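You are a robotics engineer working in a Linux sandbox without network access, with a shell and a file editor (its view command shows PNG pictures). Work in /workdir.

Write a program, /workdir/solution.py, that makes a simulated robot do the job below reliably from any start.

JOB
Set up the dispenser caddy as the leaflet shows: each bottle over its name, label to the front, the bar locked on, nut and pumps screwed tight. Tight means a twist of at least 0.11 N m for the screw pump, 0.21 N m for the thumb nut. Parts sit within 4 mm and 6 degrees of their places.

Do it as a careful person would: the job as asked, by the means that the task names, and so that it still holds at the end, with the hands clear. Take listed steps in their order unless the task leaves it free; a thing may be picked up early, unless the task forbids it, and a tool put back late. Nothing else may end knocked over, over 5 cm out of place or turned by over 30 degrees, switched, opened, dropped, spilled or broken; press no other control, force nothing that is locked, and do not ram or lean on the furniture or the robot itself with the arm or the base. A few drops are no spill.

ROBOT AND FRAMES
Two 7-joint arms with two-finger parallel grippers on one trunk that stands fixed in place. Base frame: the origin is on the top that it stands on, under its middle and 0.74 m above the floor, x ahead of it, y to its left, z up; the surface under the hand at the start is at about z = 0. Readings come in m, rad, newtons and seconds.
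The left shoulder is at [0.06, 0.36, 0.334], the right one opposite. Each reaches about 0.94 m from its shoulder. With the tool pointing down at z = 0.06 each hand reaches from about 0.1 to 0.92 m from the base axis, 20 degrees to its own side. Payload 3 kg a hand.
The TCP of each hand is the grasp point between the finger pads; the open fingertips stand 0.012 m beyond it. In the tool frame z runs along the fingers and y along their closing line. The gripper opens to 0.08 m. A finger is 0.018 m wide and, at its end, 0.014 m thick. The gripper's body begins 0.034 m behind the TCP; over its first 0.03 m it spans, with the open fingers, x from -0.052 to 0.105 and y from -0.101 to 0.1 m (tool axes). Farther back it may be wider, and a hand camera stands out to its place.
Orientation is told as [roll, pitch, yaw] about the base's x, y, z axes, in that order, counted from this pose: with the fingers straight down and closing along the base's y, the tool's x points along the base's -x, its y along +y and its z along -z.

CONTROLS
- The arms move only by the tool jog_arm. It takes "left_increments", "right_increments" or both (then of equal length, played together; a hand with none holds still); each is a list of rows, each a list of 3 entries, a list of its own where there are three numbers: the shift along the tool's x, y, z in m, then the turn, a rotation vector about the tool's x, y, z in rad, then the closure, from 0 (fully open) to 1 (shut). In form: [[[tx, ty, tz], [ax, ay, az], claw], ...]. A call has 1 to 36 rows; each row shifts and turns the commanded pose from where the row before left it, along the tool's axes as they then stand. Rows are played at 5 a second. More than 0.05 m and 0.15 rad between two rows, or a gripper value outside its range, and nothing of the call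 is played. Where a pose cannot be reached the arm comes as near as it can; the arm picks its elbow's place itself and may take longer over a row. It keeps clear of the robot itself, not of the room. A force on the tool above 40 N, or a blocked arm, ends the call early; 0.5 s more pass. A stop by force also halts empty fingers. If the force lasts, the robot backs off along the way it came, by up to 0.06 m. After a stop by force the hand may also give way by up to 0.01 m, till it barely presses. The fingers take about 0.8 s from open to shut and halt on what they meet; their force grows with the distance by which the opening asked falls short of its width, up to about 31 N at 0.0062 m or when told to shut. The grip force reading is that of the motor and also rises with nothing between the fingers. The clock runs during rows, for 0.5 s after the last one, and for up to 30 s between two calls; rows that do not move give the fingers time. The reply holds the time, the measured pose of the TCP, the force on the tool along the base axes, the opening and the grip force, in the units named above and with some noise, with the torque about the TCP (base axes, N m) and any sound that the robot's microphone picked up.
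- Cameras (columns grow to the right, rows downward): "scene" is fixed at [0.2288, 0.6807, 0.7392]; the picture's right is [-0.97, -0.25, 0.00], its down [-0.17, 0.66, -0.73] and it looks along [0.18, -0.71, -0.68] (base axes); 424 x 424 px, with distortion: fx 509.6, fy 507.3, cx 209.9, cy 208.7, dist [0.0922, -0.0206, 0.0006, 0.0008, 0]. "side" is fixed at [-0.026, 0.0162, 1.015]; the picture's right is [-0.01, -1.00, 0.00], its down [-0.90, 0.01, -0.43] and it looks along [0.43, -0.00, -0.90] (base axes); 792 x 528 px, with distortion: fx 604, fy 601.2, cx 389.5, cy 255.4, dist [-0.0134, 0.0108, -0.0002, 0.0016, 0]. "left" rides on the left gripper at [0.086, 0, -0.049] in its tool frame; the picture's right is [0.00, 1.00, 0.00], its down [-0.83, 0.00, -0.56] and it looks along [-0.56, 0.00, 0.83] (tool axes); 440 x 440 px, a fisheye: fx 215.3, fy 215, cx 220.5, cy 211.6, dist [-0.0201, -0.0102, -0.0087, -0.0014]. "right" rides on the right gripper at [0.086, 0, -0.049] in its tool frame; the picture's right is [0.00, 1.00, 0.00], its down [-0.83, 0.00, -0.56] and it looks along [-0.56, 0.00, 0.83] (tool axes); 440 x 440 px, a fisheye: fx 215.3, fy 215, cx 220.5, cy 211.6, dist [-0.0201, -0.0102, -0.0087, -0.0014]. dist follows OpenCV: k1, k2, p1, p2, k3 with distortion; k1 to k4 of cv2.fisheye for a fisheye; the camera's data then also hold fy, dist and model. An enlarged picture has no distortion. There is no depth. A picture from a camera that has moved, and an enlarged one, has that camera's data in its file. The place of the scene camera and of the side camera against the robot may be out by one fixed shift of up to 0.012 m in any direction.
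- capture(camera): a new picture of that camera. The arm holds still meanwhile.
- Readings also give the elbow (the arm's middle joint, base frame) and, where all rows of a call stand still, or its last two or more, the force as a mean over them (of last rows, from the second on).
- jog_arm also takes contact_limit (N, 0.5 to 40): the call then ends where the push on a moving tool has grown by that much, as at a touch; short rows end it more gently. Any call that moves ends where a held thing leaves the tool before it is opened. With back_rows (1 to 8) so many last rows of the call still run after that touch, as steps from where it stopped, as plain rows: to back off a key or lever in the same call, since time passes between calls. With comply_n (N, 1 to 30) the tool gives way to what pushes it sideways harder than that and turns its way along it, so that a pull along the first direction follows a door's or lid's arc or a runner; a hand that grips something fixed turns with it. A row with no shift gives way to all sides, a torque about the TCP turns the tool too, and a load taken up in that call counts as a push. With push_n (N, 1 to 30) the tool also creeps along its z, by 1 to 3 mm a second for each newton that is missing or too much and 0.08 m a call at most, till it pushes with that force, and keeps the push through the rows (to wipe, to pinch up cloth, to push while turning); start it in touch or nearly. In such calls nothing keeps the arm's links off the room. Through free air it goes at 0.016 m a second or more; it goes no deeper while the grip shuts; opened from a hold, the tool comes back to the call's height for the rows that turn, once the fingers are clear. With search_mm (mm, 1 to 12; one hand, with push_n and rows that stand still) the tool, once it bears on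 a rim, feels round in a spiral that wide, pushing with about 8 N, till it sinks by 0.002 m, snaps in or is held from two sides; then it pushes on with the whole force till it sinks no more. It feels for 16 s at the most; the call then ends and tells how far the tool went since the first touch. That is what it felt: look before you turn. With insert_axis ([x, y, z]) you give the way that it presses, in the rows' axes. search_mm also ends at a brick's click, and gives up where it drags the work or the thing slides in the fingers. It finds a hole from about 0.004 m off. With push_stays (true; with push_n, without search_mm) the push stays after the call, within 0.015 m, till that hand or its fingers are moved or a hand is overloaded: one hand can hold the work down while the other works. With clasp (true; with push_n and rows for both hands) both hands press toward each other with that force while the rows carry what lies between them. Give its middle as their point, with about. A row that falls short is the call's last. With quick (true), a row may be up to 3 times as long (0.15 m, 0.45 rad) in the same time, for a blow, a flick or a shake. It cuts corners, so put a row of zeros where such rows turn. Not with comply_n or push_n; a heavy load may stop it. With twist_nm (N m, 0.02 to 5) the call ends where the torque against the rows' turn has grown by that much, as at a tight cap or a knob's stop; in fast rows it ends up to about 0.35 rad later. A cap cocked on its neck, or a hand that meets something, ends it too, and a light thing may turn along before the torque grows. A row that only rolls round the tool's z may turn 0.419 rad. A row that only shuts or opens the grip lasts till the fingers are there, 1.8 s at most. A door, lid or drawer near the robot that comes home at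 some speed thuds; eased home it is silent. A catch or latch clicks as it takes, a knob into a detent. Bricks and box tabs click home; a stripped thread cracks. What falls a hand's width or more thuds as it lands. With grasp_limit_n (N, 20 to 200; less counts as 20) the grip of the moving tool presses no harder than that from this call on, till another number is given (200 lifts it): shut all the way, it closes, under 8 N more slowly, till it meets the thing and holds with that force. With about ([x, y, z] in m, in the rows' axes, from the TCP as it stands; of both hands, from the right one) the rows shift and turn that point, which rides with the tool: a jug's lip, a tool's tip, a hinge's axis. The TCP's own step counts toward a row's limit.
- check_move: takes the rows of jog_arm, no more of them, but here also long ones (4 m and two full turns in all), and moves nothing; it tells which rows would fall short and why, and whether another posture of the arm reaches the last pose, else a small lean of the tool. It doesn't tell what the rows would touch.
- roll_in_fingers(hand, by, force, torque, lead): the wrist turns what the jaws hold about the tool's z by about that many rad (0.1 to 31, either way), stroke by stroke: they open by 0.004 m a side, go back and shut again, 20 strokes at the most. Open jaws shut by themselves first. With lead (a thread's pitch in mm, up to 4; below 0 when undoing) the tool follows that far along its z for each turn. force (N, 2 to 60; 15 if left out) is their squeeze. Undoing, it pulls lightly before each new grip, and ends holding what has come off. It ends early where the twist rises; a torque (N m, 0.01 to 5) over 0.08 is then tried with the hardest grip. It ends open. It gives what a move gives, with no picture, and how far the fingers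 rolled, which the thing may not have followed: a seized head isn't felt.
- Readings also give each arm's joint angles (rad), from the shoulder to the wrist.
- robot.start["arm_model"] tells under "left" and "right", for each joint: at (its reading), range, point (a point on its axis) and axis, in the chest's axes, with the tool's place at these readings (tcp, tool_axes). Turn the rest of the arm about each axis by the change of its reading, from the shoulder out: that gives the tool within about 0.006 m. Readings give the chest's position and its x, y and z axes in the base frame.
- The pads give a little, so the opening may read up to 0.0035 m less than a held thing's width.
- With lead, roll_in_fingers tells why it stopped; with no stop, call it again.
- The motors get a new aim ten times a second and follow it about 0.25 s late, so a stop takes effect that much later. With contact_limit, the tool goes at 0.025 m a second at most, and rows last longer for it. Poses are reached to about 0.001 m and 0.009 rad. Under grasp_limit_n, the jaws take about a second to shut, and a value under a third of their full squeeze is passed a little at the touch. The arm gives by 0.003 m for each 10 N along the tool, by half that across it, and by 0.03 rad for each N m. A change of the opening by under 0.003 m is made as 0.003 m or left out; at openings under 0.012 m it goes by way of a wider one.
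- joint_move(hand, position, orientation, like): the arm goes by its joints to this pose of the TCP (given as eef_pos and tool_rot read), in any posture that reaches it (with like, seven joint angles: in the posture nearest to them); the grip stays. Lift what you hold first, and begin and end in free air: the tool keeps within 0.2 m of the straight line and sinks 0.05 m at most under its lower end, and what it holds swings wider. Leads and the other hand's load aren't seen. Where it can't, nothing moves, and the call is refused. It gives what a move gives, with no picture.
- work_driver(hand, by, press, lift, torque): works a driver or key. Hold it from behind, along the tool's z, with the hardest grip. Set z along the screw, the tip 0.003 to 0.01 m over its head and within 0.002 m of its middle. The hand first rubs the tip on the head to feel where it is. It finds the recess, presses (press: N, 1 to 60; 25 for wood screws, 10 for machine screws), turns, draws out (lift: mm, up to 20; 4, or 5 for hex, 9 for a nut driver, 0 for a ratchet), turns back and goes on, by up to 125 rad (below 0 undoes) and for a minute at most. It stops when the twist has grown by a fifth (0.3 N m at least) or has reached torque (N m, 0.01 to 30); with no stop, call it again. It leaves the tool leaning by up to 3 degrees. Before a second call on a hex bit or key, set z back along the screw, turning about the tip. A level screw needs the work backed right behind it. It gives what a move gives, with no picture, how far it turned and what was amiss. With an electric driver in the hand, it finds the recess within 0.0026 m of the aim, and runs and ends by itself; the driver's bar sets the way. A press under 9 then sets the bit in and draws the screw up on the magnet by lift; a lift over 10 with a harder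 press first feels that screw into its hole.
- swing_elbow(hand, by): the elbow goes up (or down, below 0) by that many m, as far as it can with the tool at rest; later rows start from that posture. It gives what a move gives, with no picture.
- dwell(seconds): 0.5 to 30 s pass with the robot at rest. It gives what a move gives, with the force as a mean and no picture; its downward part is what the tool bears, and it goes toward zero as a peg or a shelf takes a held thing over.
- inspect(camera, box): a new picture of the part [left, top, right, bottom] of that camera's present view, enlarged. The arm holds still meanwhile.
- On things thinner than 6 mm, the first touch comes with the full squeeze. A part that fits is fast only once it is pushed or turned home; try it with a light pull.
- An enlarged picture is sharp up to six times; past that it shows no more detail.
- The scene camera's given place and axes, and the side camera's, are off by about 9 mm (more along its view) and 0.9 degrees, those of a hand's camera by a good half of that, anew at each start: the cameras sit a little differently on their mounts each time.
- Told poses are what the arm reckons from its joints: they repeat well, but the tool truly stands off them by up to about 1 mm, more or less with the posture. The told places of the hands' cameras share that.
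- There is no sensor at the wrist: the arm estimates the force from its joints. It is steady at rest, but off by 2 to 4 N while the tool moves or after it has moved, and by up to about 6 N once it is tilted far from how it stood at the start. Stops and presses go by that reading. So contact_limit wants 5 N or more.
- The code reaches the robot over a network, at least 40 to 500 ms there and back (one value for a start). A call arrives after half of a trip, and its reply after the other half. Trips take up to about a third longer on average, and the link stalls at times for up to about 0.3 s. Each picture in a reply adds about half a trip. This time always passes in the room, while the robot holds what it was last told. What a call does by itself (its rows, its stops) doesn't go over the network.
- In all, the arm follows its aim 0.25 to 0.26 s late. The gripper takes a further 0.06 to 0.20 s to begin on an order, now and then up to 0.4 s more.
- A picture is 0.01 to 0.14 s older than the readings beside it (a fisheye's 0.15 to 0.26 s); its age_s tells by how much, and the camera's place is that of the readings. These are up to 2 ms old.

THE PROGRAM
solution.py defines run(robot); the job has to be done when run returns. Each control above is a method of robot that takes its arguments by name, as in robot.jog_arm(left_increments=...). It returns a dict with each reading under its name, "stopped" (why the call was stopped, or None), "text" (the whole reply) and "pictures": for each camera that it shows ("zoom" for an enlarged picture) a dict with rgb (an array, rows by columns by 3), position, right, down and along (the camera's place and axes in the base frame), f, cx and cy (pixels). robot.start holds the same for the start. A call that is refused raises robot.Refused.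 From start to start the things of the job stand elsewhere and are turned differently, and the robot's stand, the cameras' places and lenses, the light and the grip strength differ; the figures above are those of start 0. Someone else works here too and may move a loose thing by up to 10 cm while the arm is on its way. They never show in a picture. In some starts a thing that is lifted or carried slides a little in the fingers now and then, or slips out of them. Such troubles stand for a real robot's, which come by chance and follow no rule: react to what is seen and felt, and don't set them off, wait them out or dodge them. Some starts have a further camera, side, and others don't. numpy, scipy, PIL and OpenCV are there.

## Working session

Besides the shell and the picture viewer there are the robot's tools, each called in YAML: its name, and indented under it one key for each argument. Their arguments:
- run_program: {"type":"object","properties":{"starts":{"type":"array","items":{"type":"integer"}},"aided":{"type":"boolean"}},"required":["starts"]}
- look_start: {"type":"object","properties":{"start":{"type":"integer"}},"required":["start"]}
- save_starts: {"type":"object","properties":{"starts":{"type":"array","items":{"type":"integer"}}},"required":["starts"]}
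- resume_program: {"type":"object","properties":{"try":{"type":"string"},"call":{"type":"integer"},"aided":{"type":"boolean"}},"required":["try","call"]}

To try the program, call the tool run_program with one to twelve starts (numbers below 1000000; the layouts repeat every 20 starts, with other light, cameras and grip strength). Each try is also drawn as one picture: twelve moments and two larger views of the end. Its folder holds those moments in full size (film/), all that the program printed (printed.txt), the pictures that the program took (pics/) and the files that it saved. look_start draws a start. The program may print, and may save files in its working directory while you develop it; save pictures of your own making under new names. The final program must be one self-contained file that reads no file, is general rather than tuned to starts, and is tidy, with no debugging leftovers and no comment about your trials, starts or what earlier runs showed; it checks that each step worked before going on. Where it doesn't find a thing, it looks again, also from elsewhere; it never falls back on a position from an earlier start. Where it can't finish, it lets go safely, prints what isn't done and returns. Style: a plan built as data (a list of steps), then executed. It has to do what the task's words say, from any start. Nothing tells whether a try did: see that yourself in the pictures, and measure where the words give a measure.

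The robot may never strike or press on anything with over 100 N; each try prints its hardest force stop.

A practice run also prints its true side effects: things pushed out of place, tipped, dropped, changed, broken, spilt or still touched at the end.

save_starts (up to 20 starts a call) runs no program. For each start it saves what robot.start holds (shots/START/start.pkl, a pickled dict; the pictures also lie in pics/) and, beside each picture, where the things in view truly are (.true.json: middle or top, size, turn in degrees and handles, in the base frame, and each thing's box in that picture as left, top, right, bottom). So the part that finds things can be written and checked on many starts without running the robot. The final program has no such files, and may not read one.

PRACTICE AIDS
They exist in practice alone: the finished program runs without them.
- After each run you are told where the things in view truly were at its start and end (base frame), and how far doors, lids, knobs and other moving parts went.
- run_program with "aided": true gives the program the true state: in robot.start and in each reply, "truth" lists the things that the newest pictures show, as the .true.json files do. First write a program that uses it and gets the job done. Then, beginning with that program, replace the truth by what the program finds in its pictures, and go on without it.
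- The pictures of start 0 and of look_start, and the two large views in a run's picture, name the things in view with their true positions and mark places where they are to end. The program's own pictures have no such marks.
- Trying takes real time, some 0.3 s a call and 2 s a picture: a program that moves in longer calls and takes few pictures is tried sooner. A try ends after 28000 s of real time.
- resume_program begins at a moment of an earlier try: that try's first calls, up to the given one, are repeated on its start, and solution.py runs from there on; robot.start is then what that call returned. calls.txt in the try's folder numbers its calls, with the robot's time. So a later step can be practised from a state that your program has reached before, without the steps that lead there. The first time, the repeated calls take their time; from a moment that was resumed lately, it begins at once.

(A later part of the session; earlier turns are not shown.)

```bash
cd /workdir && cat src/f_plan.py && sed -n 268,277p src/g_job.py && cat dev/exp_search.py
```

```text
# ---------------------------------------------------------- planning moves

SNUG = 0.0015
BACKS = (0, 0.0025, 0.005, 0.0095, 0.018, 0.025)   # how far short of a grip's spot the hand may stay


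@dataclass(eq=False)
class Place:
    """Where a part can be put: a pose on another thing or, with no anchor, on the table."""
    offset: np.ndarray
    anchor: Item = None
    stops: tuple = (0.025,)     # heights above it from which the hand takes aim
    slack: float = 0.003        # how much higher the part may come to rest
    mesh: float = 0.0018        # how far apart the tries are where the part does not go in at once
    aimed: bool = True          # whether it matters just how the part sits in the fingers
    cost: float = 0.0           # how awkward it is to go on from here
    aside: float = 0.0          # how far the hand keeps to the robot's side at the first stop, to see past the part
    thread: float = 0.0         # how far the part is screwed down from here
    turned: float = 0.0         # the angle by which the part that sits here has been screwed in
    first_yaw: float = 0.0      # its yaw on the anchor before that

    @property
    def pose(self):
        return self.anchor.pose @ self.offset if self.anchor else self.offset

    def entrance(self, grasp):
        hand = shifted(self.pose, self.stops[0] * Z) @ grasp
        return hand @ frame(-np.sign(hand[0, 1]) * self.aside * Y)

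    def threaded(self, pose):
        """A screw part's pose, set upright and no lower than its thread goes."""
        return standing(np.r_[pose[:2, 3], max(pose[2, 3], self.pose[2, 3] - self.thread)], heading(pose[:3, 0]))

    def holds(self, part):
        """Whether a part sits here; a screwed part may have any yaw, and may have sunk along its thread."""
        if part.pose is None or self.anchor.pose is None:
            return False
        step = step_between(self.pose, part.pose, part.pose[:3, 3])
        turn = tilt_of(part.pose) if part.sides > 4 else np.linalg.norm(step[3:])
        return np.hypot(*step[:2]) < 0.004 and -0.0035 - self.thread < step[2] < 0.0035 and turn < 0.1


def by_cost(options):
    """Those of some options, each a cost and more, that can be had at all; the cheapest first."""
    return sorted((option for option in options if option[0] < np.inf), key=lambda option: option[0])


def hand_fits(arm, pose, opening, room):
    """How much room the hand has on its way in to a pose, or out of it."""
    return room.clearance(arm, [backed(pose, back) for back in (0, 0.012, 0.025, 0.045, STANDOFF)], opening)


def cramp(gap):
    return max(0.008 - gap, 0) / 0.006 if gap > SNUG else np.inf


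def holds_on(part, pose, fineness=1):
    """For each direction from which the hand can come at a part: costs and grasps, the hand's poses in its frame."""
    up, holds = pose[2, :3], []
    level = heading(up) if abs(up[2]) < 0.98 else 0.0
    for sides in {grip.sides for grip in part.grips if fineness > 1 or grip.sides <= part.sides}:
        offers = [(0.3 * rank + 40 * back, grip.spot, back)
                  for rank, grip in enumerate(part.grips) if grip.sides == sides
                  for back in BACKS if back < 0.01 or part.shape.distance(grip.spot[None]) < 0.003 - back]
        around = level + angles(sides * fineness) if sides > 4 else angles(sides)
        for side, lean in itertools.product(around, angles(24 * fineness)):
            axes = rotation(side * Z) @ rotation(lean * Y) @ DOWN
            holds.append([(cost, backed(frame(spot, axes), back)) for cost, spot, back in offers])
    if part.pinch:
        across = rotation(turn_onto(Y, part.pinch.line))
        for side, lean in itertools.product(angles(2), heading((up @ across)[[2, 0]]) + angles(24 * fineness)):
            grasp = frame(part.pinch.spot, across @ rotation(lean * Y) @ rotation(side * Z) @ DOWN)
            holds.append([(3, backed(grasp, back)) for back in part.pinch.backs])
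    return [[(cost + 4 * abs(up @ grasp[:3, 1]), grasp) for cost, grasp in group] for group in holds
            if up @ group[0][1][:3, 2] < -0.55 and abs(up @ group[0][1][:3, 1]) < 0.6]


def cheapest_first(options, refine):
    """Refine options, each a cost and more and the cheapest first, into dearer variants; yields these in that order."""
    waiting, count = [], itertools.count()
    for option in itertools.chain(options, [(np.inf,)]):
        while waiting and waiting[0][0] <= option[0]:
            yield heapq.heappop(waiting)[2]
        if option[0] == np.inf:
            return
        for variant in refine(*option):
            if variant[0] < np.inf:
                heapq.heappush(waiting, (variant[0], next(count), variant))


def ways_out(part, room):
    """Lists of offsets along which a part comes free of its neighbours, the plainest first."""
    axis = part.pose[:3, 2]
    ways = [[(0.03 - part.shape.low[2]) * axis]] if axis[2] > 0.95 else []
    ways.append([0.04 * Z])
    for distance, direction in itertools.product((0.02, 0.045, 0.075, 0.11), [axis, -axis, *map(compass, angles(12))]):
        slide = 0.003 * Z + distance * direction
        if slide[2] > 0:
            ways.append([0.003 * Z, slide, slide + 0.04 * Z])
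    allowed = min(room.gap(part), 0) - 0.0015
    for way in ways:
        poses = along_path([shifted(part.pose, offset) for offset in [0 * Z] + way + [way[-1] + 0.1 * Z]], 0.005, 1)
        if all(room.gap(Thing(part.shape, pose)) > allowed for pose in poses):
            yield way


def ways_along(part, arms, room, reach):
    """Shifts along the table, up to some reach, that leave a part easier to take; the best first."""
    grasps = [grasp for group in holds_on(part, part.pose) for _, grasp in group[3::4]]
    grasps = grasps[::len(grasps) // 60 + 1]

    def ease(shift):
        hands = [(arm, shifted(part.pose, shift) @ grasp, part.opening(grasp)) for arm in arms for grasp in grasps]
        return sum(np.clip(room.clearance(arm, [hand, backed(hand, 0.04)], opening), 0, 0.01) / (1 + strain)
                   for arm, hand, opening in hands if (strain := arm.strain(hand)) < np.inf)

    def is_free(shift):
        moved = Thing(part.shape, shifted(part.pose, shift))
        return room.gap(moved) > allowed and room.scene.on_table(moved.corners, 0.04).all()

    allowed, present, rated = min(room.gap(part), 0.003) - 0.002, ease(0 * Z), []
    for direction in heading(part.pose[:3, 0] if abs(part.pose[2, 2]) > 0.5 else part.pose[:3, 2]) + angles(32):
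        free = list(itertools.takewhile(is_free, np.outer(np.arange(0.008, reach, 0.008), compass(direction))))
        rated += [((present - ease(shift)) / (0.12 + np.linalg.norm(shift)), shift) for shift in free[:0:-6]]
    return [shift for cost, shift in by_cost(rated) if cost < 0]


def touches_on(part):
    """Spots all over the top of a part, with the hand's pose and opening as both fingertips or one rest on them."""
    skin = apply(part.pose, part.shape.skin)
    top = skin[skin[:, 2] > skin[:, 2].max() - 0.001]
    spots = [top[np.linalg.norm(top - top.mean(0), axis=1).argmin()]]
    for _ in range(8):
        apart = np.linalg.norm(top[:, None] - spots, axis=2).min(1)
        if apart.max() > 0.02:
            spots.append(top[apart.argmax()])
    spots = [spot + 0.005 * unit(spots[0] - spot) for spot in spots]
    for yaw, lean, side in itertools.product(angles(24), np.linspace(-1, 1, 11), (0, -1, 1)):
        axes = rotation(yaw * Z) @ rotation(lean * Y) @ DOWN
        tip = axes @ (-0.009 * np.sign(round(axes[2, 0], 3)), side * (FULL_OPENING / 2 + 0.007), 0.012)
        for spot in spots:
            yield spot, frame(spot - tip, axes), abs(side) * FULL_OPENING


def way_to_place(arm, part, grasp, start, place, room):
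    """The hand's route with a part to the entrance of a place, or None where it does not fit."""
    hand, entrance = place.pose @ grasp, place.entrance(grasp)
    gap = room.clearance(arm, between(hand, entrance, 0.015, 1), part.width(grasp))
    if min(gap, hand_fits(arm, hand, part.opening(grasp), room)) > SNUG and arm.posture(backed(hand)) is not None:
        return arm.route(start, entrance, room, part.width(grasp), Thing(part.shape, inverse(grasp)))
    return None


class Picks:
    """The ways of taking a part out of a scene that holds everything else; each arm comes with a cost."""

    def __init__(self, part, scene, arms, fineness=1):
        self.part, self.rest, self.room = part, Room(scene), Room(replace(scene, members=scene.members + [part]))
        self.holds = holds_on(part, part.pose, fineness)
        self.ways = list(itertools.islice(ways_out(part, self.rest), 5))
        hands = [part.pose @ group[0][1] for group in self.holds]
        self.starts = by_cost((cost + arm.strain(hand) + 2 * part.tried(arm, hand), arm, i)
                              for arm, cost in arms.items() for i, hand in enumerate(hands))
        self.leaving, self.in_reach = lru_cache(None)(self.leaving), lru_cache(None)(self.in_reach)

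    def leaving(self, arm, i, k):
        """How cramped a hold is, and the way out with it, or None."""
        grasp = self.holds[i][k][1]
        hand = self.part.pose @ grasp
        cost = cramp(hand_fits(arm, hand, self.part.opening(grasp), self.room))
        for way in self.ways if cost < np.inf and arm.posture(hand) is not None else ():
            poses = along_path([shifted(hand, offset) for offset in [0 * Z] + way], 0.012, 1)
            if self.rest.clearance(arm, poses, self.part.width(grasp)) > SNUG:
                return cost, way
        return np.inf, None

    def in_reach(self, arm, i, k):
        grasp = self.holds[i][k][1]
        return bool(arm.route(PARKING[arm.side], backed(self.part.pose @ grasp), self.room, self.part.opening(grasp)))

    def destinations(self, places, cost, arm, i):
        if any(self.leaving(arm, i, k)[1] for k in range(len(self.holds[i]))):
            for place in places:
                yield cost + arm.strain(place.pose @ self.holds[i][0][1]) + place.cost, arm, i, place

    def variants(self, cost, arm, i, place):
        found = []
        for k, (extra, grasp) in enumerate(self.holds[i]):
            tight, way = self.leaving(arm, i, k)
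            if way:
                tight += cramp(hand_fits(arm, place.pose @ grasp, self.part.opening(grasp), self.rest))
                found.append((cost + extra + tight, arm, i, k, way, place))
                if tight == 0:
                    break
        return by_cost(found)[:2]

    def towards(self, places):
        """Arm, grasp, way out and place for bringing the part to one of some places, the best first."""
        options = cheapest_first(cheapest_first(self.starts, partial(self.destinations, places)), self.variants)
        options = (option for option in options if self.in_reach(*option[1:4]))
        for _, arm, i, k, way, place in itertools.islice(options, 40):
            grasp = self.holds[i][k][1]
            if way_to_place(arm, self.part, grasp, shifted(self.part.pose @ grasp, way[-1]), place, self.rest):
                yield arm, grasp, way, place


def free_spots(room):
    """For each arm, the three spots of the table within easy reach that have the most room around them."""
    low = room.points[room.points[:, 2] < 0.2, :2]
    for shoulder in SHOULDERS.values():
        spots = np.array([shoulder * (1, 1, 0) + reach * compass(bearing)
                          for reach in np.arange(0.3, 0.56, 0.03) for bearing in np.arange(-1.5, 1.55, 0.1)])
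        spots = spots[room.scene.on_table(spots, 0.1)]
        merits = np.array([min(np.linalg.norm(low - spot[:2], axis=1).min(), room.wall_gap(spot[None]) - 0.06, 0.16)
                           - 0.05 * np.linalg.norm(spot[:2] - (0.35, 0.7 * shoulder[1])) for spot in spots])
        for _ in range(3):
            best = spots[merits.argmax()]
            merits -= np.linalg.norm(spots - best, axis=1) < 0.12
            yield best


def places_as_held(part, grasp, room):
    """Places on the table that keep the hand upright, however the part lies in it."""
    for spot, yaw in itertools.product(free_spots(room), angles(8)):
        pose = frame(spot, rotation(yaw * Z) @ DOWN) @ inverse(grasp)
        yield Place(shifted(pose, max(-lowest(part.shape, pose), 0.018) * Z), slack=0.02, aimed=False)


def rated_places(part, places, onward, room):
    """The places that have room for a part, each with the cost of the best of some onward holds there."""
    grasps = np.reshape([grasp for _, _, grasp in onward], (-1, 4, 4))

    def onward_cost(place):
        hands = place.pose @ grasps
        level = np.flatnonzero((np.abs(hands[:, 2, 1]) < 0.3) & (hands[:, 2, 2] < -0.55))
        for cost, i in by_cost((onward[i][0] + onward[i][1].strain(hands[i]), i) for i in level)[:6]:
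            poses = [hands[i], backed(hands[i]), shifted(backed(hands[i]), 0.05 * Z)]
            if cost < 30 and room.clearance(onward[i][1], poses, part.opening(grasps[i])) > 0.004:
                return cost
        return 30

    return [replace(place, cost=place.cost + onward_cost(place)) for place in places
            if place.anchor or np.isclose(place.pose[2, 3], REST_TOP) or room.gap(Thing(part.shape, place.pose)) > 0.03]


def final_holds(part, arms, room, leans):
    """Cost, arm and grasp of the best ways of holding a part at its goals, with a lean in some range."""
    options = [(arm.strain(goal.pose @ grasp), arm, grasp, goal.pose @ grasp) for goal in part.goals for arm in arms
               for grasp in (group[:4][-1][1] for group in holds_on(part, goal.pose))
               if leans[0] < HALF - tilt_of(grasp) < leans[1]]
    options = ((cost + cramp(hand_fits(arm, hand, part.opening(grasp), room)), arm, grasp)
               for cost, arm, grasp, hand in by_cost(options) if arm.posture(backed(hand)) is not None)
    return list(itertools.islice((option for option in options if option[0] < np.inf), 60))


def viewpoints(centre):
    """Cost, eye and the hand's poses that put its camera there with a point in view."""
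    for azimuth, slant, distance in itertools.product(angles(16), (0.5, 0.8), (0.22, 0.3, 0.4)):
        eye = centre + distance * (np.sin(slant) * compass(azimuth) + np.cos(slant) * Z)
        for dip, skew in ((0, 0), (-0.3, 0), (0.3, 0), (0, -0.6), (0, 0.6)):
            axes = rotation((azimuth + HALF + skew) * Z) @ rotation((CAMERA_SLANT - slant + dip) * Y) @ DOWN
            yield 5 * distance + abs(dip) + abs(skew), tuple(eye), frame(eye - axes @ CAMERA, axes)


def marks_on(item):
    """Points of an item that are worth seeing, with the directions that they face."""
    if item.sides == 4:
        return map(np.array, zip(*[(grid[i, j], outward) for grid, outward in label_faces(item)
                                   for i in (0, -1) for j in (0, -1)]))
    outward = np.array([compass(angle) for angle in angles(16)])
    return apply(item.pose, item.spot) + 0.012 * outward, outward


                   and arm.route(PARKING[arm.side], backed(hand), whole, opening))
        shifts = ways_along(part, self.arms, room, reach)
        for shift, (arm, hand, opening) in itertools.product(shifts, itertools.islice(touches, 60)):
            end = shifted(hand, shift)
            if room.clearance(arm, between(hand, end, 0.015, 1) + [backed(end)], opening) > SNUG:
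                self.use(arm)
                if arm.reaches(hand, end, backed(end)):
                    part.tries.append((arm, hand))
                    arm.grip(opening, LIGHTEST)
                    self.travel(arm, backed(hand))
import numpy as np
from scipy.spatial.transform import Rotation
DOWN=np.diag([-1.,1,-1]); MODE='search'
def run(robot):
    S=dict(r=robot.dwell(seconds=0.5))
    side=min(('left','right'),key=lambda s:S['r'][s+'_eef_pos'][2])
    pos=lambda:np.array(S['r'][side+'_eef_pos']); R=lambda:Rotation.from_euler('xyz',S['r'][side+'_tool_rot']).as_matrix()@DOWN
    def show(tag):
        r=S['r']; print(' ',tag,round(r['t']),(pos()*1e3).round(1),r[side+'_contact_force'],[l[:90] for l in r['text'].split('\n') if l.strip() and not l.startswith(('left_','right_','chest','t:','truth','stopped','stops')) and 'joints allow' not in l],bool(r['stopped']))
    def truth():
        r=robot.capture(camera=side); print('   ',' '.join(f"{t['name'][:3]}{np.round(np.array(t['centre'])*1e3).astype(int).tolist()}y{t['yaw']:.0f}t{t['tilt']}" for t in r['truth'] if t['name'] in('locking bar','dispenser caddy','shampoo bottle')))
    def move(pts,step=.001,**k):
        P=[pos()]
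        for p in pts: n=max(1,int(np.ceil(np.linalg.norm(p-P[-1])/step))); P+=list(np.linspace(P[-1],p,n+1)[1:])
        rows=[[(R().T@(b-a)).tolist(),[0,0,0],1.0] for a,b in zip(P,P[1:])]
        for i in range(0,len(rows),36):
            S['r']=robot.jog_arm(**{side+'_increments':rows[i:i+36]},**k)
            if S['r']['stopped']: return True
    seat=.1115; Z=np.array([0,0,1.]); home=pos()
    at=lambda p,z:np.r_[p[:2],z]
    def finish(centre):
        if pos()[2]>seat+.003: move([at(pos(),seat-.003)],contact_limit=10); show('push')
        if pos()[2]>seat+.003:
            S['r']=robot.jog_arm(**{side+'_increments':[[[0,0,0],[0,0,0],1.0]]*2},push_n=10,search_mm=4,insert_axis=(-R()[2]).tolist()); show('search')
        truth()
    finish(home)
    for off in [(2,0),(0,2),(-2,0),(0,-2),(2,2),(-2.5,1)]:
        if pos()[2]>seat+.003: print('FAILED'); break
        home=pos(); print(off)
        move([at(home,seat+.032)],.005); c=home+np.r_[off,0]*1e-3; move([at(c,seat+.032)]*2); move([at(c,seat-.003)],contact_limit=7); show('down'); finish(c)
```

```bash
cd /workdir && cp -r src dev/src_ctx15 && cat dev/ed.py && cat dev/harness.py && ls dev/resume.txt dev/extra.py 2>&1; ls runs 2>/dev/null | tail -3; ls -d */ | head -30
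```

```text
class Ed:
    def __init__(s,name): s.p='/workdir/'+(name if '/' in name else __import__('glob').glob(f'/workdir/src/{name}_*.py')[0][9:]); s.s=open(s.p).read()
    def __call__(s,a,b):
        assert a in s.s,'NOT FOUND: '+a; s.s=s.s.replace(a,b); s.save()
    def between(s,a,b,new):
        i=s.s.index(a); k=s.s.index(b,i) if b else len(s.s); s.s=s.s[:i]+new+s.s[k:]; s.save()
    def save(s): open(s.p,'w').write(s.s)
"""dev only: wraps the program's namespace with logging; also replays logs offline"""
import pickle,time,os,sys,traceback,builtins,numpy as np,cv2
np.set_printoptions(precision=2,suppress=True,linewidth=220)
TN={'caddy':'dispenser caddy','bar':'locking bar','nut':'thumb nut','pump':'screw pump'}
def pack(r):
    r=dict(r); r['pictures']={k:dict(p,rgb=cv2.imencode('.png',np.asarray(p['rgb']))[1]) for k,p in (r.get('pictures') or {}).items()}; return r
def unpack(r):
    r=dict(r); r['pictures']={k:dict(p,rgb=cv2.imdecode(p['rgb'],1)) for k,p in r['pictures'].items()}; return r
def records(path):
    with open(path,'rb') as f:
        while True:
            try: yield pickle.load(f)
            except (EOFError,pickle.UnpicklingError): return
class Stop(BaseException): pass
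class Proxy:
    def __init__(s,robot,out,save=True):
        s.r=robot; s.Refused=robot.Refused; s.n=0; s.out=out; s.truth={}; s.t=0
        s.f=open('calls.pkl','wb') if save else None
        s.start=s.note('start',{},robot.start)
    def note(s,name,k,r):
        if s.f: pickle.dump((name,k,pack(r)),s.f); s.f.flush()
        if r.get('truth') and r.get('pictures'):
            for n in {t['name'] for t in r['truth']}:
                new=[t for t in r['truth'] if t['name']==n]
                s.truth[n]=new+([t for t in s.truth.get(n,[]) if all(np.linalg.norm(np.subtract(t['centre'],u['centre']))>.02 for u in new)][:3-len(new)] if n=='screw pump' else [])
        s.t=r.get('t',s.t)
        return {k:v for k,v in r.items() if k!='truth'}
    def __getattr__(s,name):
        def f(**k):
            s.n+=1
            try: r=getattr(s.r,name)(**k)
            except s.Refused as e:
                s.out('REFUSED',name,e)
                if s.f: pickle.dump((name,k,dict(refused=str(e),pictures={})),s.f)
                raise
            if isinstance(s.r,Replay): s.n=s.r.i
            ex=[x for x in r['text'].split('\n') if x.strip() and not x.startswith(('left_','right_','chest','t:','head pan','truth','stops so far')) and 'joints allow' not in x and 'every row' not in x and not x.startswith('hardest press') and 'another posture' not in x and not(name=='check_move' and s.n%8)]
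            if ex and name not in('capture','inspect'):
                h=k.get('hand') or ('left' if 'left_increments' in k else 'right')
                s.out('   >',name,h[0],r.get(h+'_eef_pos'),r.get(h+'_contact_force'),' | '.join(ex).replace("the force on the tool changed by as much as was asked; the commanded pose now lies on the row's line, as far along as the tool got",'CONTACT')[:230])
            return s.note(name,k,r)
        return f
class Replay:
    class Refused(Exception): pass
    def __init__(s,path,stop=10**9):
        s.R=list(records(path)); s.i=0; s.start=unpack(s.R[0][2]); s.stop=stop
    def __getattr__(s,name):
        def f(**k):
            while name!='check_move' and s.i+1<len(s.R) and s.R[s.i+1][0]=='check_move': s.i+=1
            if s.i+1>=min(len(s.R),s.stop+1): raise Stop('end of log')
            if s.R[s.i+1][0]!=name:
                if name=='check_move': return dict(text='every row is in reach')
                raise Stop(f'diverged at {s.i+1}: {name} vs {s.R[s.i+1][0]}')
            s.i+=1; r=s.R[s.i][2]
            if 'refused' in r: raise s.Refused(r['refused'])
            return unpack(r)
        return f
def instrument(g,robot,save=True,logfile='log.txt'):
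    F=open(logfile,'w') if logfile else sys.stdout; t0=time.time(); P=None
    def out(*a): builtins.print(f'[{P.n if P else 0:4d} {P.t if P else 0:5.0f} {time.time()-t0:4.0f}]',*a,file=F,flush=True)
    P=Proxy(robot,out,save); g['P']=P; g['out']=out
    def pr(*a):
        out('##',*a)
        if isinstance(a[-1],Exception) and not isinstance(a[-1],g['Trouble']): out('BUG',traceback.format_exc())
        if save and not str(a[0]).startswith('done'): builtins.print(P.n,*a)
    g['print']=pr
    def err(item,pose=None):
        pose=item.pose if pose is None else pose
        if pose is None: return 'None'
        m=g['apply'](pose,(item.shape.low+item.shape.high)/2); T=P.truth.get(TN.get(item.name,item.name)); tilt=np.degrees(g['tilt_of'](pose)); yaw=np.degrees(g['heading'](pose[:3,0]))
        s=f'{(pose[:3,3]*1e3).round(1)} y{yaw:.0f} t{tilt:.1f}'
        if T:
            t=min(T,key=lambda t:np.linalg.norm(t['centre']-m)); s+=f' err{((m-t["centre"])*1e3).round(1)} dy{(yaw-t["yaw"]+180)%360-180:.0f} T{t["tilt"]}'
        return s
    g['err']=err; last={}
    def wrap(owner,name,after=None,before=None):
        fn=owner[name] if isinstance(owner,dict) else getattr(owner,name)
        def w(*a,**k):
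            if before: before(*a,**k)
            r=fn(*a,**k)
            if after: after(r,*a,**k)
            return r
        if isinstance(owner,dict): owner[name]=w
        else: setattr(owner,name,w)
    g['hook']=wrap; J=g['Job']; fs=lambda f:f's{f.support:.1f} m{f.match:.2f} o{f.outline:.2f}'
    wrap(J,'__init__',lambda r,j,*a:g.update(JOB=j))
    E=g['Evidence']; wrap(E,'follow',lambda r,*a:last.update(fit=r))
    wrap(g,'locate',lambda r,item,gs,views,sc:out(f' locate {item.name} v{len(views)}',fs(r),f'sc{r.score*1e4:.0f}',err(item,r.pose) if r.pose is not None else None))
    wrap(J,'confirm',lambda r,j,item,*a:(not r or not last['fit'].present) and out(' confirm',item.name,r,fs(last['fit']),err(item)))
    fn=J.refit
    def refit(j,item,*a,**k):
        p0=item.pose
        try: fn(j,item,*a,**k)
        finally: f=last['fit']; st=g['step_between'](p0,f.pose,p0[:3,3]); out(' refit',item.name,fs(f),'d',(st[:3]*1e3).round(1),np.degrees(st[3:]).round(1),err(item,f.pose))
    J.refit=refit
    wrap(g,'calibrate',lambda r,m,item,*a:out('calibrate',round(r*1e3,2),(m.error[:3,3]*1e3).round(1),(g['rotation_vector'](m.error[:3,:3])*1e3).round(1),err(item)))
    pat=[]
    wrap(g,'lettering',lambda r,*a:pat.append(None if r is None else round(float(r)*1e3,1)))
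    wrap(g,'read_label',lambda r,b,*a:(out(' label',r,pat,err(b)),pat.clear()))
    def gr(grasp): return f'spot{(grasp[:3,3]*1e3).round(1)} z{grasp[:3,2].round(2)} x{grasp[:3,0].round(2)}'
    wrap(J,'plan_pick',lambda r,j,part,*a:out('NO PICK',part.name) if not r else out('PICK',part.name,r[0].side,gr(r[1]),'out',(r[2][-1]*1e3).round()))
    wrap(g['Arm'],'draw',lambda r,arm,hand,sh:out('DRAW',arm.side,hand[:3,3].round(3),hand[:3,2].round(2),(sh*1e3).round()))
    wrap(J,'set_down',lambda r,j,arm,pl:out('SET',arm.held.name,r,'z',round((arm.held.pose[2,3]-pl.pose[2,3])*1e3,1),'on',pl.anchor.name if pl.anchor else ('table',pl.pose[:3,3].round(2),pl.pose[2,2].round(1))))
    wrap(J,'plan_stroke',lambda r,j,part,*a:out('TURN',part.name,r[0].side,round(r[2],2),round(float(part.goals[0].turned),2)))
    def snap(r,j,*a):
        if save: pickle.dump(dict(poses=[i.pose for i in j.all],rest=j.rest.pose,fitted=[(j.all.index(p),o) for p,o in j.fitted.items()],threads=[(p.turned,p.first_yaw) for p in [j.nut.goals[0],*j.necks.values()]],cams=[(a.camera.error,a.camera.table) for a in j.arms],table=(j.scene.left,j.scene.right,j.scene.back)),open(f'state_{P.n}.pkl','wb'))
    wrap(J,'__init__',lambda r,j,*a:setattr(j,'all',list(j.items)))
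    wrap(J,'examine',snap); wrap(J,'fit_in',snap); wrap(J,'get_bearings',snap)
    wrap(g['Scene'],'find_sides',lambda r,s,*a:out('table',round(s.left,3),round(s.right,3),round(s.back,3)))
    return P
def restore(g,S):
    J=g['Job']; init=J.__init__
    def new(j,robot):
        init(j,robot); j.rest.pose=S['rest']; [(setattr(p,'turned',t[0]),setattr(p,'first_yaw',t[1])) for p,t in zip([j.nut.goals[0],*j.necks.values()],S['threads'] if isinstance(S.get('threads'),list) else [])]; j.scene.left,j.scene.right,j.scene.back=S['table']
        for i,p in zip(j.all,S['poses']): i.pose=p
        for a,(e,t) in zip(j.arms,S['cams']): a.camera.error,a.camera.table=e,t
        for i,o in S['fitted']: j.fit_in(j.all[i],o)
        P=g['PLAN']; P[0].action=lambda j:os.path.exists('/workdir/dev/extra.py') and exec(open('/workdir/dev/extra.py').read(),dict(g,j=j)); names=list(g['POCKETS'])
        P[1].names=[(n,) for n in names if j.bottles[n] not in j.fitted]; P[2].names=[()]*(j.bar not in j.fitted); P[3].names=[()]*(j.nut not in j.fitted)
        P[4].names=[(n,) for n in names if not any(p.name=='pump' and abs(o[0,3]-g['POCKETS'][n])<.01 for p,o in j.fitted.items())]
        P[:]=[s for s in P if s.names][:S.get('steps',9)]
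    J.__init__=new
def wrapped(g):
    run=g['run']
    def go(robot):
        resumed=robot.start['t']>1
        if resumed:
            folder,n,*steps=open('/workdir/dev/resume.txt').read().split(); folder='/workdir/runs/'+folder; start={}
            for i,(_,_,r) in zip(range(int(n)+1),records(folder+'/calls.pkl')): start.update({k:v for k,v in r.items() if k not in('pictures','refused')})
            robot.start={**start,**robot.start}
        P=instrument(g,robot)
        if resumed: restore(g,dict(pickle.load(open(f'{folder}/state_{n}.pkl','rb')),steps=int(steps[0])+1 if steps else 9))
        try: run(P)
        except Exception: g['out'](traceback.format_exc()); builtins.print(traceback.format_exc()[-600:])
        g['out']('END')
    return go
ls: cannot access 'dev/extra.py': No such file or directory
dev/resume.txt
051_start127
052_start124
053_start124
__pycache__/
dev/
old/
pics/
runs/
shots/
src/
start0/
v/
```

```bash
cd /workdir && cat src/b_models.py
```

```text
# ------------------------------------------------------------------ models
# Each thing stands on its own z = 0; x runs along the caddy towards the post, -y is the front.

POCKETS = {'shampoo': -0.096, 'conditioner': -0.026, 'body wash': 0.044}
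POST = 0.112
POCKET_FLOOR, CADDY_TOP, POST_TOP, BAR_TOP, STUD_TOP = 0.008, 0.024, 0.098, 0.104, 0.118
BAR_MIDDLE = 0.003
NUT_LOOSE, NUT_PITCH = 0.111, 0.00125
COLLAR_TIGHT, COLLAR_LOOSE, COLLAR_PITCH = 0.108, 0.114, 0.003
TUBE, TUBE_WIDTH = 0.078, 0.0048
STAND_HOLES, STAND_TOP = (-0.065, 0.0, 0.065), 0.094
LABEL = (-0.017, 0.017), (0.029, 0.066)
BOTTLE_HALF = 0.023
REST_TOP = 0.012
PUMP_ROLL = 1.17
FINGER_ROOM = 0.011
SHOULDERS = {'left': np.array([0.06, 0.36, 0.334]), 'right': np.array([0.06, -0.36, 0.334])}
CAMERA, CAMERA_SLANT = np.array([0.086, 0, -0.049]), 0.597


def square(half, z, x):
    return np.array([(x + i * half, j * half, z) for i, j in ((-1, -1), (1, -1), (1, 1), (-1, 1))])


def caddy_shape():
    stud = lathe([(0.0039, POST_TOP), (0.0039, STUD_TOP - 0.001), (0.003, STUD_TOP)], 'brass', POST, 16)
    return Shape([box(0.13, 0.034, (0, CADDY_TOP), 'dark'), rod(0.008, CADDY_TOP, POST_TOP, 'brass', POST), stud],
                 [(square(0.0245, CADDY_TOP, x), Z) for x in POCKETS.values()])


def bottle_shape(colour):
    """The upright faces of a white bottle take on the colour of the table: they count as pale."""
    return Shape([box(BOTTLE_HALF, BOTTLE_HALF, (0, 0.090), 'pale' if colour == 'white' else colour, 0.0015),
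                  lathe([(0.011, 0.090), (0.0114, 0.110), (0.0103, 0.112)], colour)], [(ring(0.0088, 0.112), Z)])


def bar_shape():
    holes = [(0.013, x - BAR_MIDDLE) for x in POCKETS.values()] + [(0.0048, POST - BAR_MIDDLE)]
    return Shape([box(0.123, 0.019, (0, 0.006), 'brass')],
                 [(ring(radius, z, x), facing) for radius, x in holes for z, facing in ((0, -Z), (0.006, Z))],
                 [ring(radius - 0.001, 0.003, x) for radius, x in holes])


def nut_shape():
    wheel = lathe([(0.014, 0.007), (0.0148, 0.008), (0.0148, 0.020), (0.014, 0.021)], 'brass')
    return Shape([wheel, rod(0.009, 0, 0.007, 'brass')], [(ring(0.0045, 0), -Z)], turned=True)


def pump_shape():
    """Its z = 0 is the underside of the collar."""
    head = lathe([(0.0088, 0.0293), (0.0094, 0.0303), (0.0094, 0.0394), (0.0083, 0.041)], 'brass')
    tube = lathe([(0.0012, -TUBE), (TUBE_WIDTH / 2, 0.004 - TUBE), (TUBE_WIDTH / 2, 0)], 'white', sides=12)
    bend = (0.008, 0.0357, 0), (0.0247, 0.0357, 0), (0.0271, 0.0349, 0.63), (0.0291, 0.031, 1.26)
    spout = [apply(frame((0, -y, z), rotation((QUARTER + slant) * X)), ring(0.003, 0, sides=12))
             for y, z, slant in bend]
    return Shape([rod(0.0146, 0, 0.0183, 'brass'), rod(0.004, 0.0183, 0.0293, 'brass', sides=12), head,
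                  Solid(np.vstack(spout[:2]), 'brass'), Solid(np.vstack(spout[1:]), 'brass'), tube], spacing=0.003)


def stand_shape():
    walls = [box(xs, 0.024, (0.008, 0.086), 'wood') for xs in ((-0.095, -0.086), (0.086, 0.095))]
    return Shape([box(0.095, 0.045, (0, 0.008), 'wood'), box(0.095, 0.024, (0.086, STAND_TOP), 'wood')] + walls,
                 [(ring(0.004, STAND_TOP, x, 12), Z) for x in STAND_HOLES])


def rest_shape():
    ends = [box(xs, 0.026, (0, 0.012), 'wood') for xs in ((-0.0745, -0.0665), (0.0665, 0.0745))]
    return Shape([box(0.0665, 0.004, (0, 0.012), 'wood')] + ends)


def leaflet_shape():
    outline = ((-0.096, 0), (0.089, 0.265), (0.096, 0))
    return Shape([Solid([(x, y, z) for x in (-0.21, 0.21) for y, z in outline], 'print')], spacing=0.01)


@lru_cache(None)
def hand_shape(millimetres):
    """The gripper at an opening, in the tool's frame."""
    solids = [box(0.021, 0.101, (-0.055, -0.034)), box(0.032, 0.103, (-0.108, -0.048)),
              box((-0.052, -0.03), 0.03, (-0.092, -0.046)), box((0.074, 0.106), 0.015, (-0.078, -0.04)),
              box((0.03, 0.09), 0.009, (-0.13, -0.066)), rod(0.052, -0.26, -0.105, sides=12)]
    for side in (-1, 1):
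        def slab(half, inner, outer, z):
            return [(x, side * (millimetres / 2000 + y), z) for x in (-half, half) for y in (inner, outer)]
        solids += [Solid(slab(0.009, 0, 0.014, 0.012) + slab(0.009, 0, 0.015, -0.007)),
                   Solid(slab(0.0095, 0.007, 0.016, -0.004) + slab(0.0105, 0.017, 0.032, -0.022)),
                   Solid(slab(0.0105, 0.011, 0.032, -0.022) + slab(0.0105, 0.011, 0.034, -0.036))]
    return Shape(solids)


def hand_at(pose, opening):
    return Thing(hand_shape(round(opening * 1000)), pose)


def limb(a, b, radius):
    return Thing(Shape([rod(radius, 0, np.linalg.norm(b - a), sides=8)]), frame(a, rotation(turn_onto(Z, b - a))))


def robot_body():
    """The feet of both arms and the mast between them."""
    foot = Shape([rod(0.07, 0, 0.42, sides=12), box((-0.155, 0.04), 0.095, (0, 0.11))], spacing=0.012)
    mast = Shape([rod(0.055, 0, 0.04, sides=12), box((-0.04, 0.045), 0.035, (0, 0.7))], spacing=0.008)
    return [Thing(foot, frame(shoulder * (1, 1, 0))) for shoulder in SHOULDERS.values()] + [Thing(mast, frame())]


@dataclass
class Grip:
    """A point of a part at which the fingers can close on it."""
    spot: np.ndarray
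    width: float
    sides: int      # from how many ways round its z they can come
    room: float = FINGER_ROOM   # how much wider they open

    @property
    def round(self):
        return self.sides > 4


@dataclass
class Pinch(Grip):
    """A grip for cramped places: the fingers close along one line of the part, and stay short of the spot."""
    line: tuple = (0, 0, 1)
    backs: tuple = (0,)


@dataclass(eq=False)
class Item(Thing):
    """A thing on the table, with what is known about finding and handling it."""
    name: str = ''
    rests: tuple = (frame(),)   # the poses in which it rests, but for their place and yaw
    twins: tuple = ()           # changes of its pose that are hard to tell from afar
    same: tuple = (frame(),)    # changes of its pose that leave its shape as it is
    grips: tuple = ()           # the best first
    pinch: Pinch = None
    goals: tuple = ()           # the places in which it is to end
    tries: list = field(default_factory=list)   # the arms and poses with which it has been reached for

    @property
    def sides(self):
        return self.grips[0].sides if self.grips else 0

    @property
    def spot(self):
        return self.grips[0].spot if self.grips else self.shape.middle

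    def grip(self, grasp):
        """The grip that goes with a grasp, a pose of the hand in the part's frame."""
        if self.pinch and abs(grasp[:3, 1] @ self.pinch.line) > 0.7:
            return self.pinch
        return min(self.grips, key=lambda grip: np.linalg.norm(apply(grasp, 0.003 * Z) - grip.spot))

    def width(self, grasp):
        return self.grip(grasp).width

    def opening(self, grasp):
        return self.width(grasp) + self.grip(grasp).room

    def drift(self, pose):
        """How far its parts are from where another pose has them."""
        return np.linalg.norm(apply(pose, self.shape.corners) - self.corners, axis=1).max()

    def tried(self, arm, hand):
        return sum(other is arm and np.dot(separation(pose, hand), (1, 0.1)) < 0.04 for other, pose in self.tries)


def lying(shape, roll=0.0, slope=0.0):
    """The pose of a shape on the table, its z along -y."""
    pose = spin((QUARTER - slope) * X) @ spin(roll * Z)
    return shifted(pose, -lowest(shape, pose) * Z)


def overturned(shape):
    return frame(shape.high[2] * Z, rotation(HALF * X))


def make_bottle(name, colour):
    shape = bottle_shape(colour)
    grips = [Grip(z * Z, 2 * BOTTLE_HALF, 4) for z in (0.085, 0.07, 0.045, 0.02)]
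    return Item(shape, name=name + ' bottle', rests=(frame(), lying(shape)), same=[spin(a * Z) for a in angles(4)],
                grips=grips + [Grip(0.103 * Z, 0.0228, 12)])


def make_bar():
    """Where there is no room beside it, the fingertips go into two of its holes."""
    shape = bar_shape()
    return Item(shape, name='bar', rests=(frame(), frame(REST_TOP * Z)), same=(frame(), overturned(shape)),
                twins=[frame(z * Z) @ spin(a * Z) for z in (0, -REST_TOP, REST_TOP) for a in (0, HALF)][1:],
                grips=[Grip(np.array([x, 0, 0.004]), 0.038, 2) for x in (0.006, -0.064, 0.075)],
                pinch=Pinch(np.array([0.006, 0, 0.0125]), 0.048, 2, 0.008, X, (0, 0.0012, 0.0025, 0.0038, 0.005)))


def make_nut():
    shape = nut_shape()
    rests = frame(), overturned(shape), lying(shape), lying(shape, slope=-TURN / 24), lying(shape, slope=0.63)
    return Item(shape, name='nut', rests=rests, same=[spin(a * Z) for a in angles(12)],
                grips=[Grip(z * Z, 0.03, 12) for z in (0.0145, 0.0075)])


def make_pump():
    shape = pump_shape()
    grips = [Grip(z * Z, 0.0295 if z > 0 else TUBE_WIDTH, 12) for z in (0.016, 0.01, -0.03, -0.05, -0.068)]
    return Item(shape, name='pump', rests=[lying(shape, roll) for roll in (-PUMP_ROLL, PUMP_ROLL)],
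                twins=[spin(a * Z) for a in angles(8)[1:]], grips=grips,
                pinch=Pinch(0.0205 * Z, 0.041, 2, backs=(0.0163,)))
```

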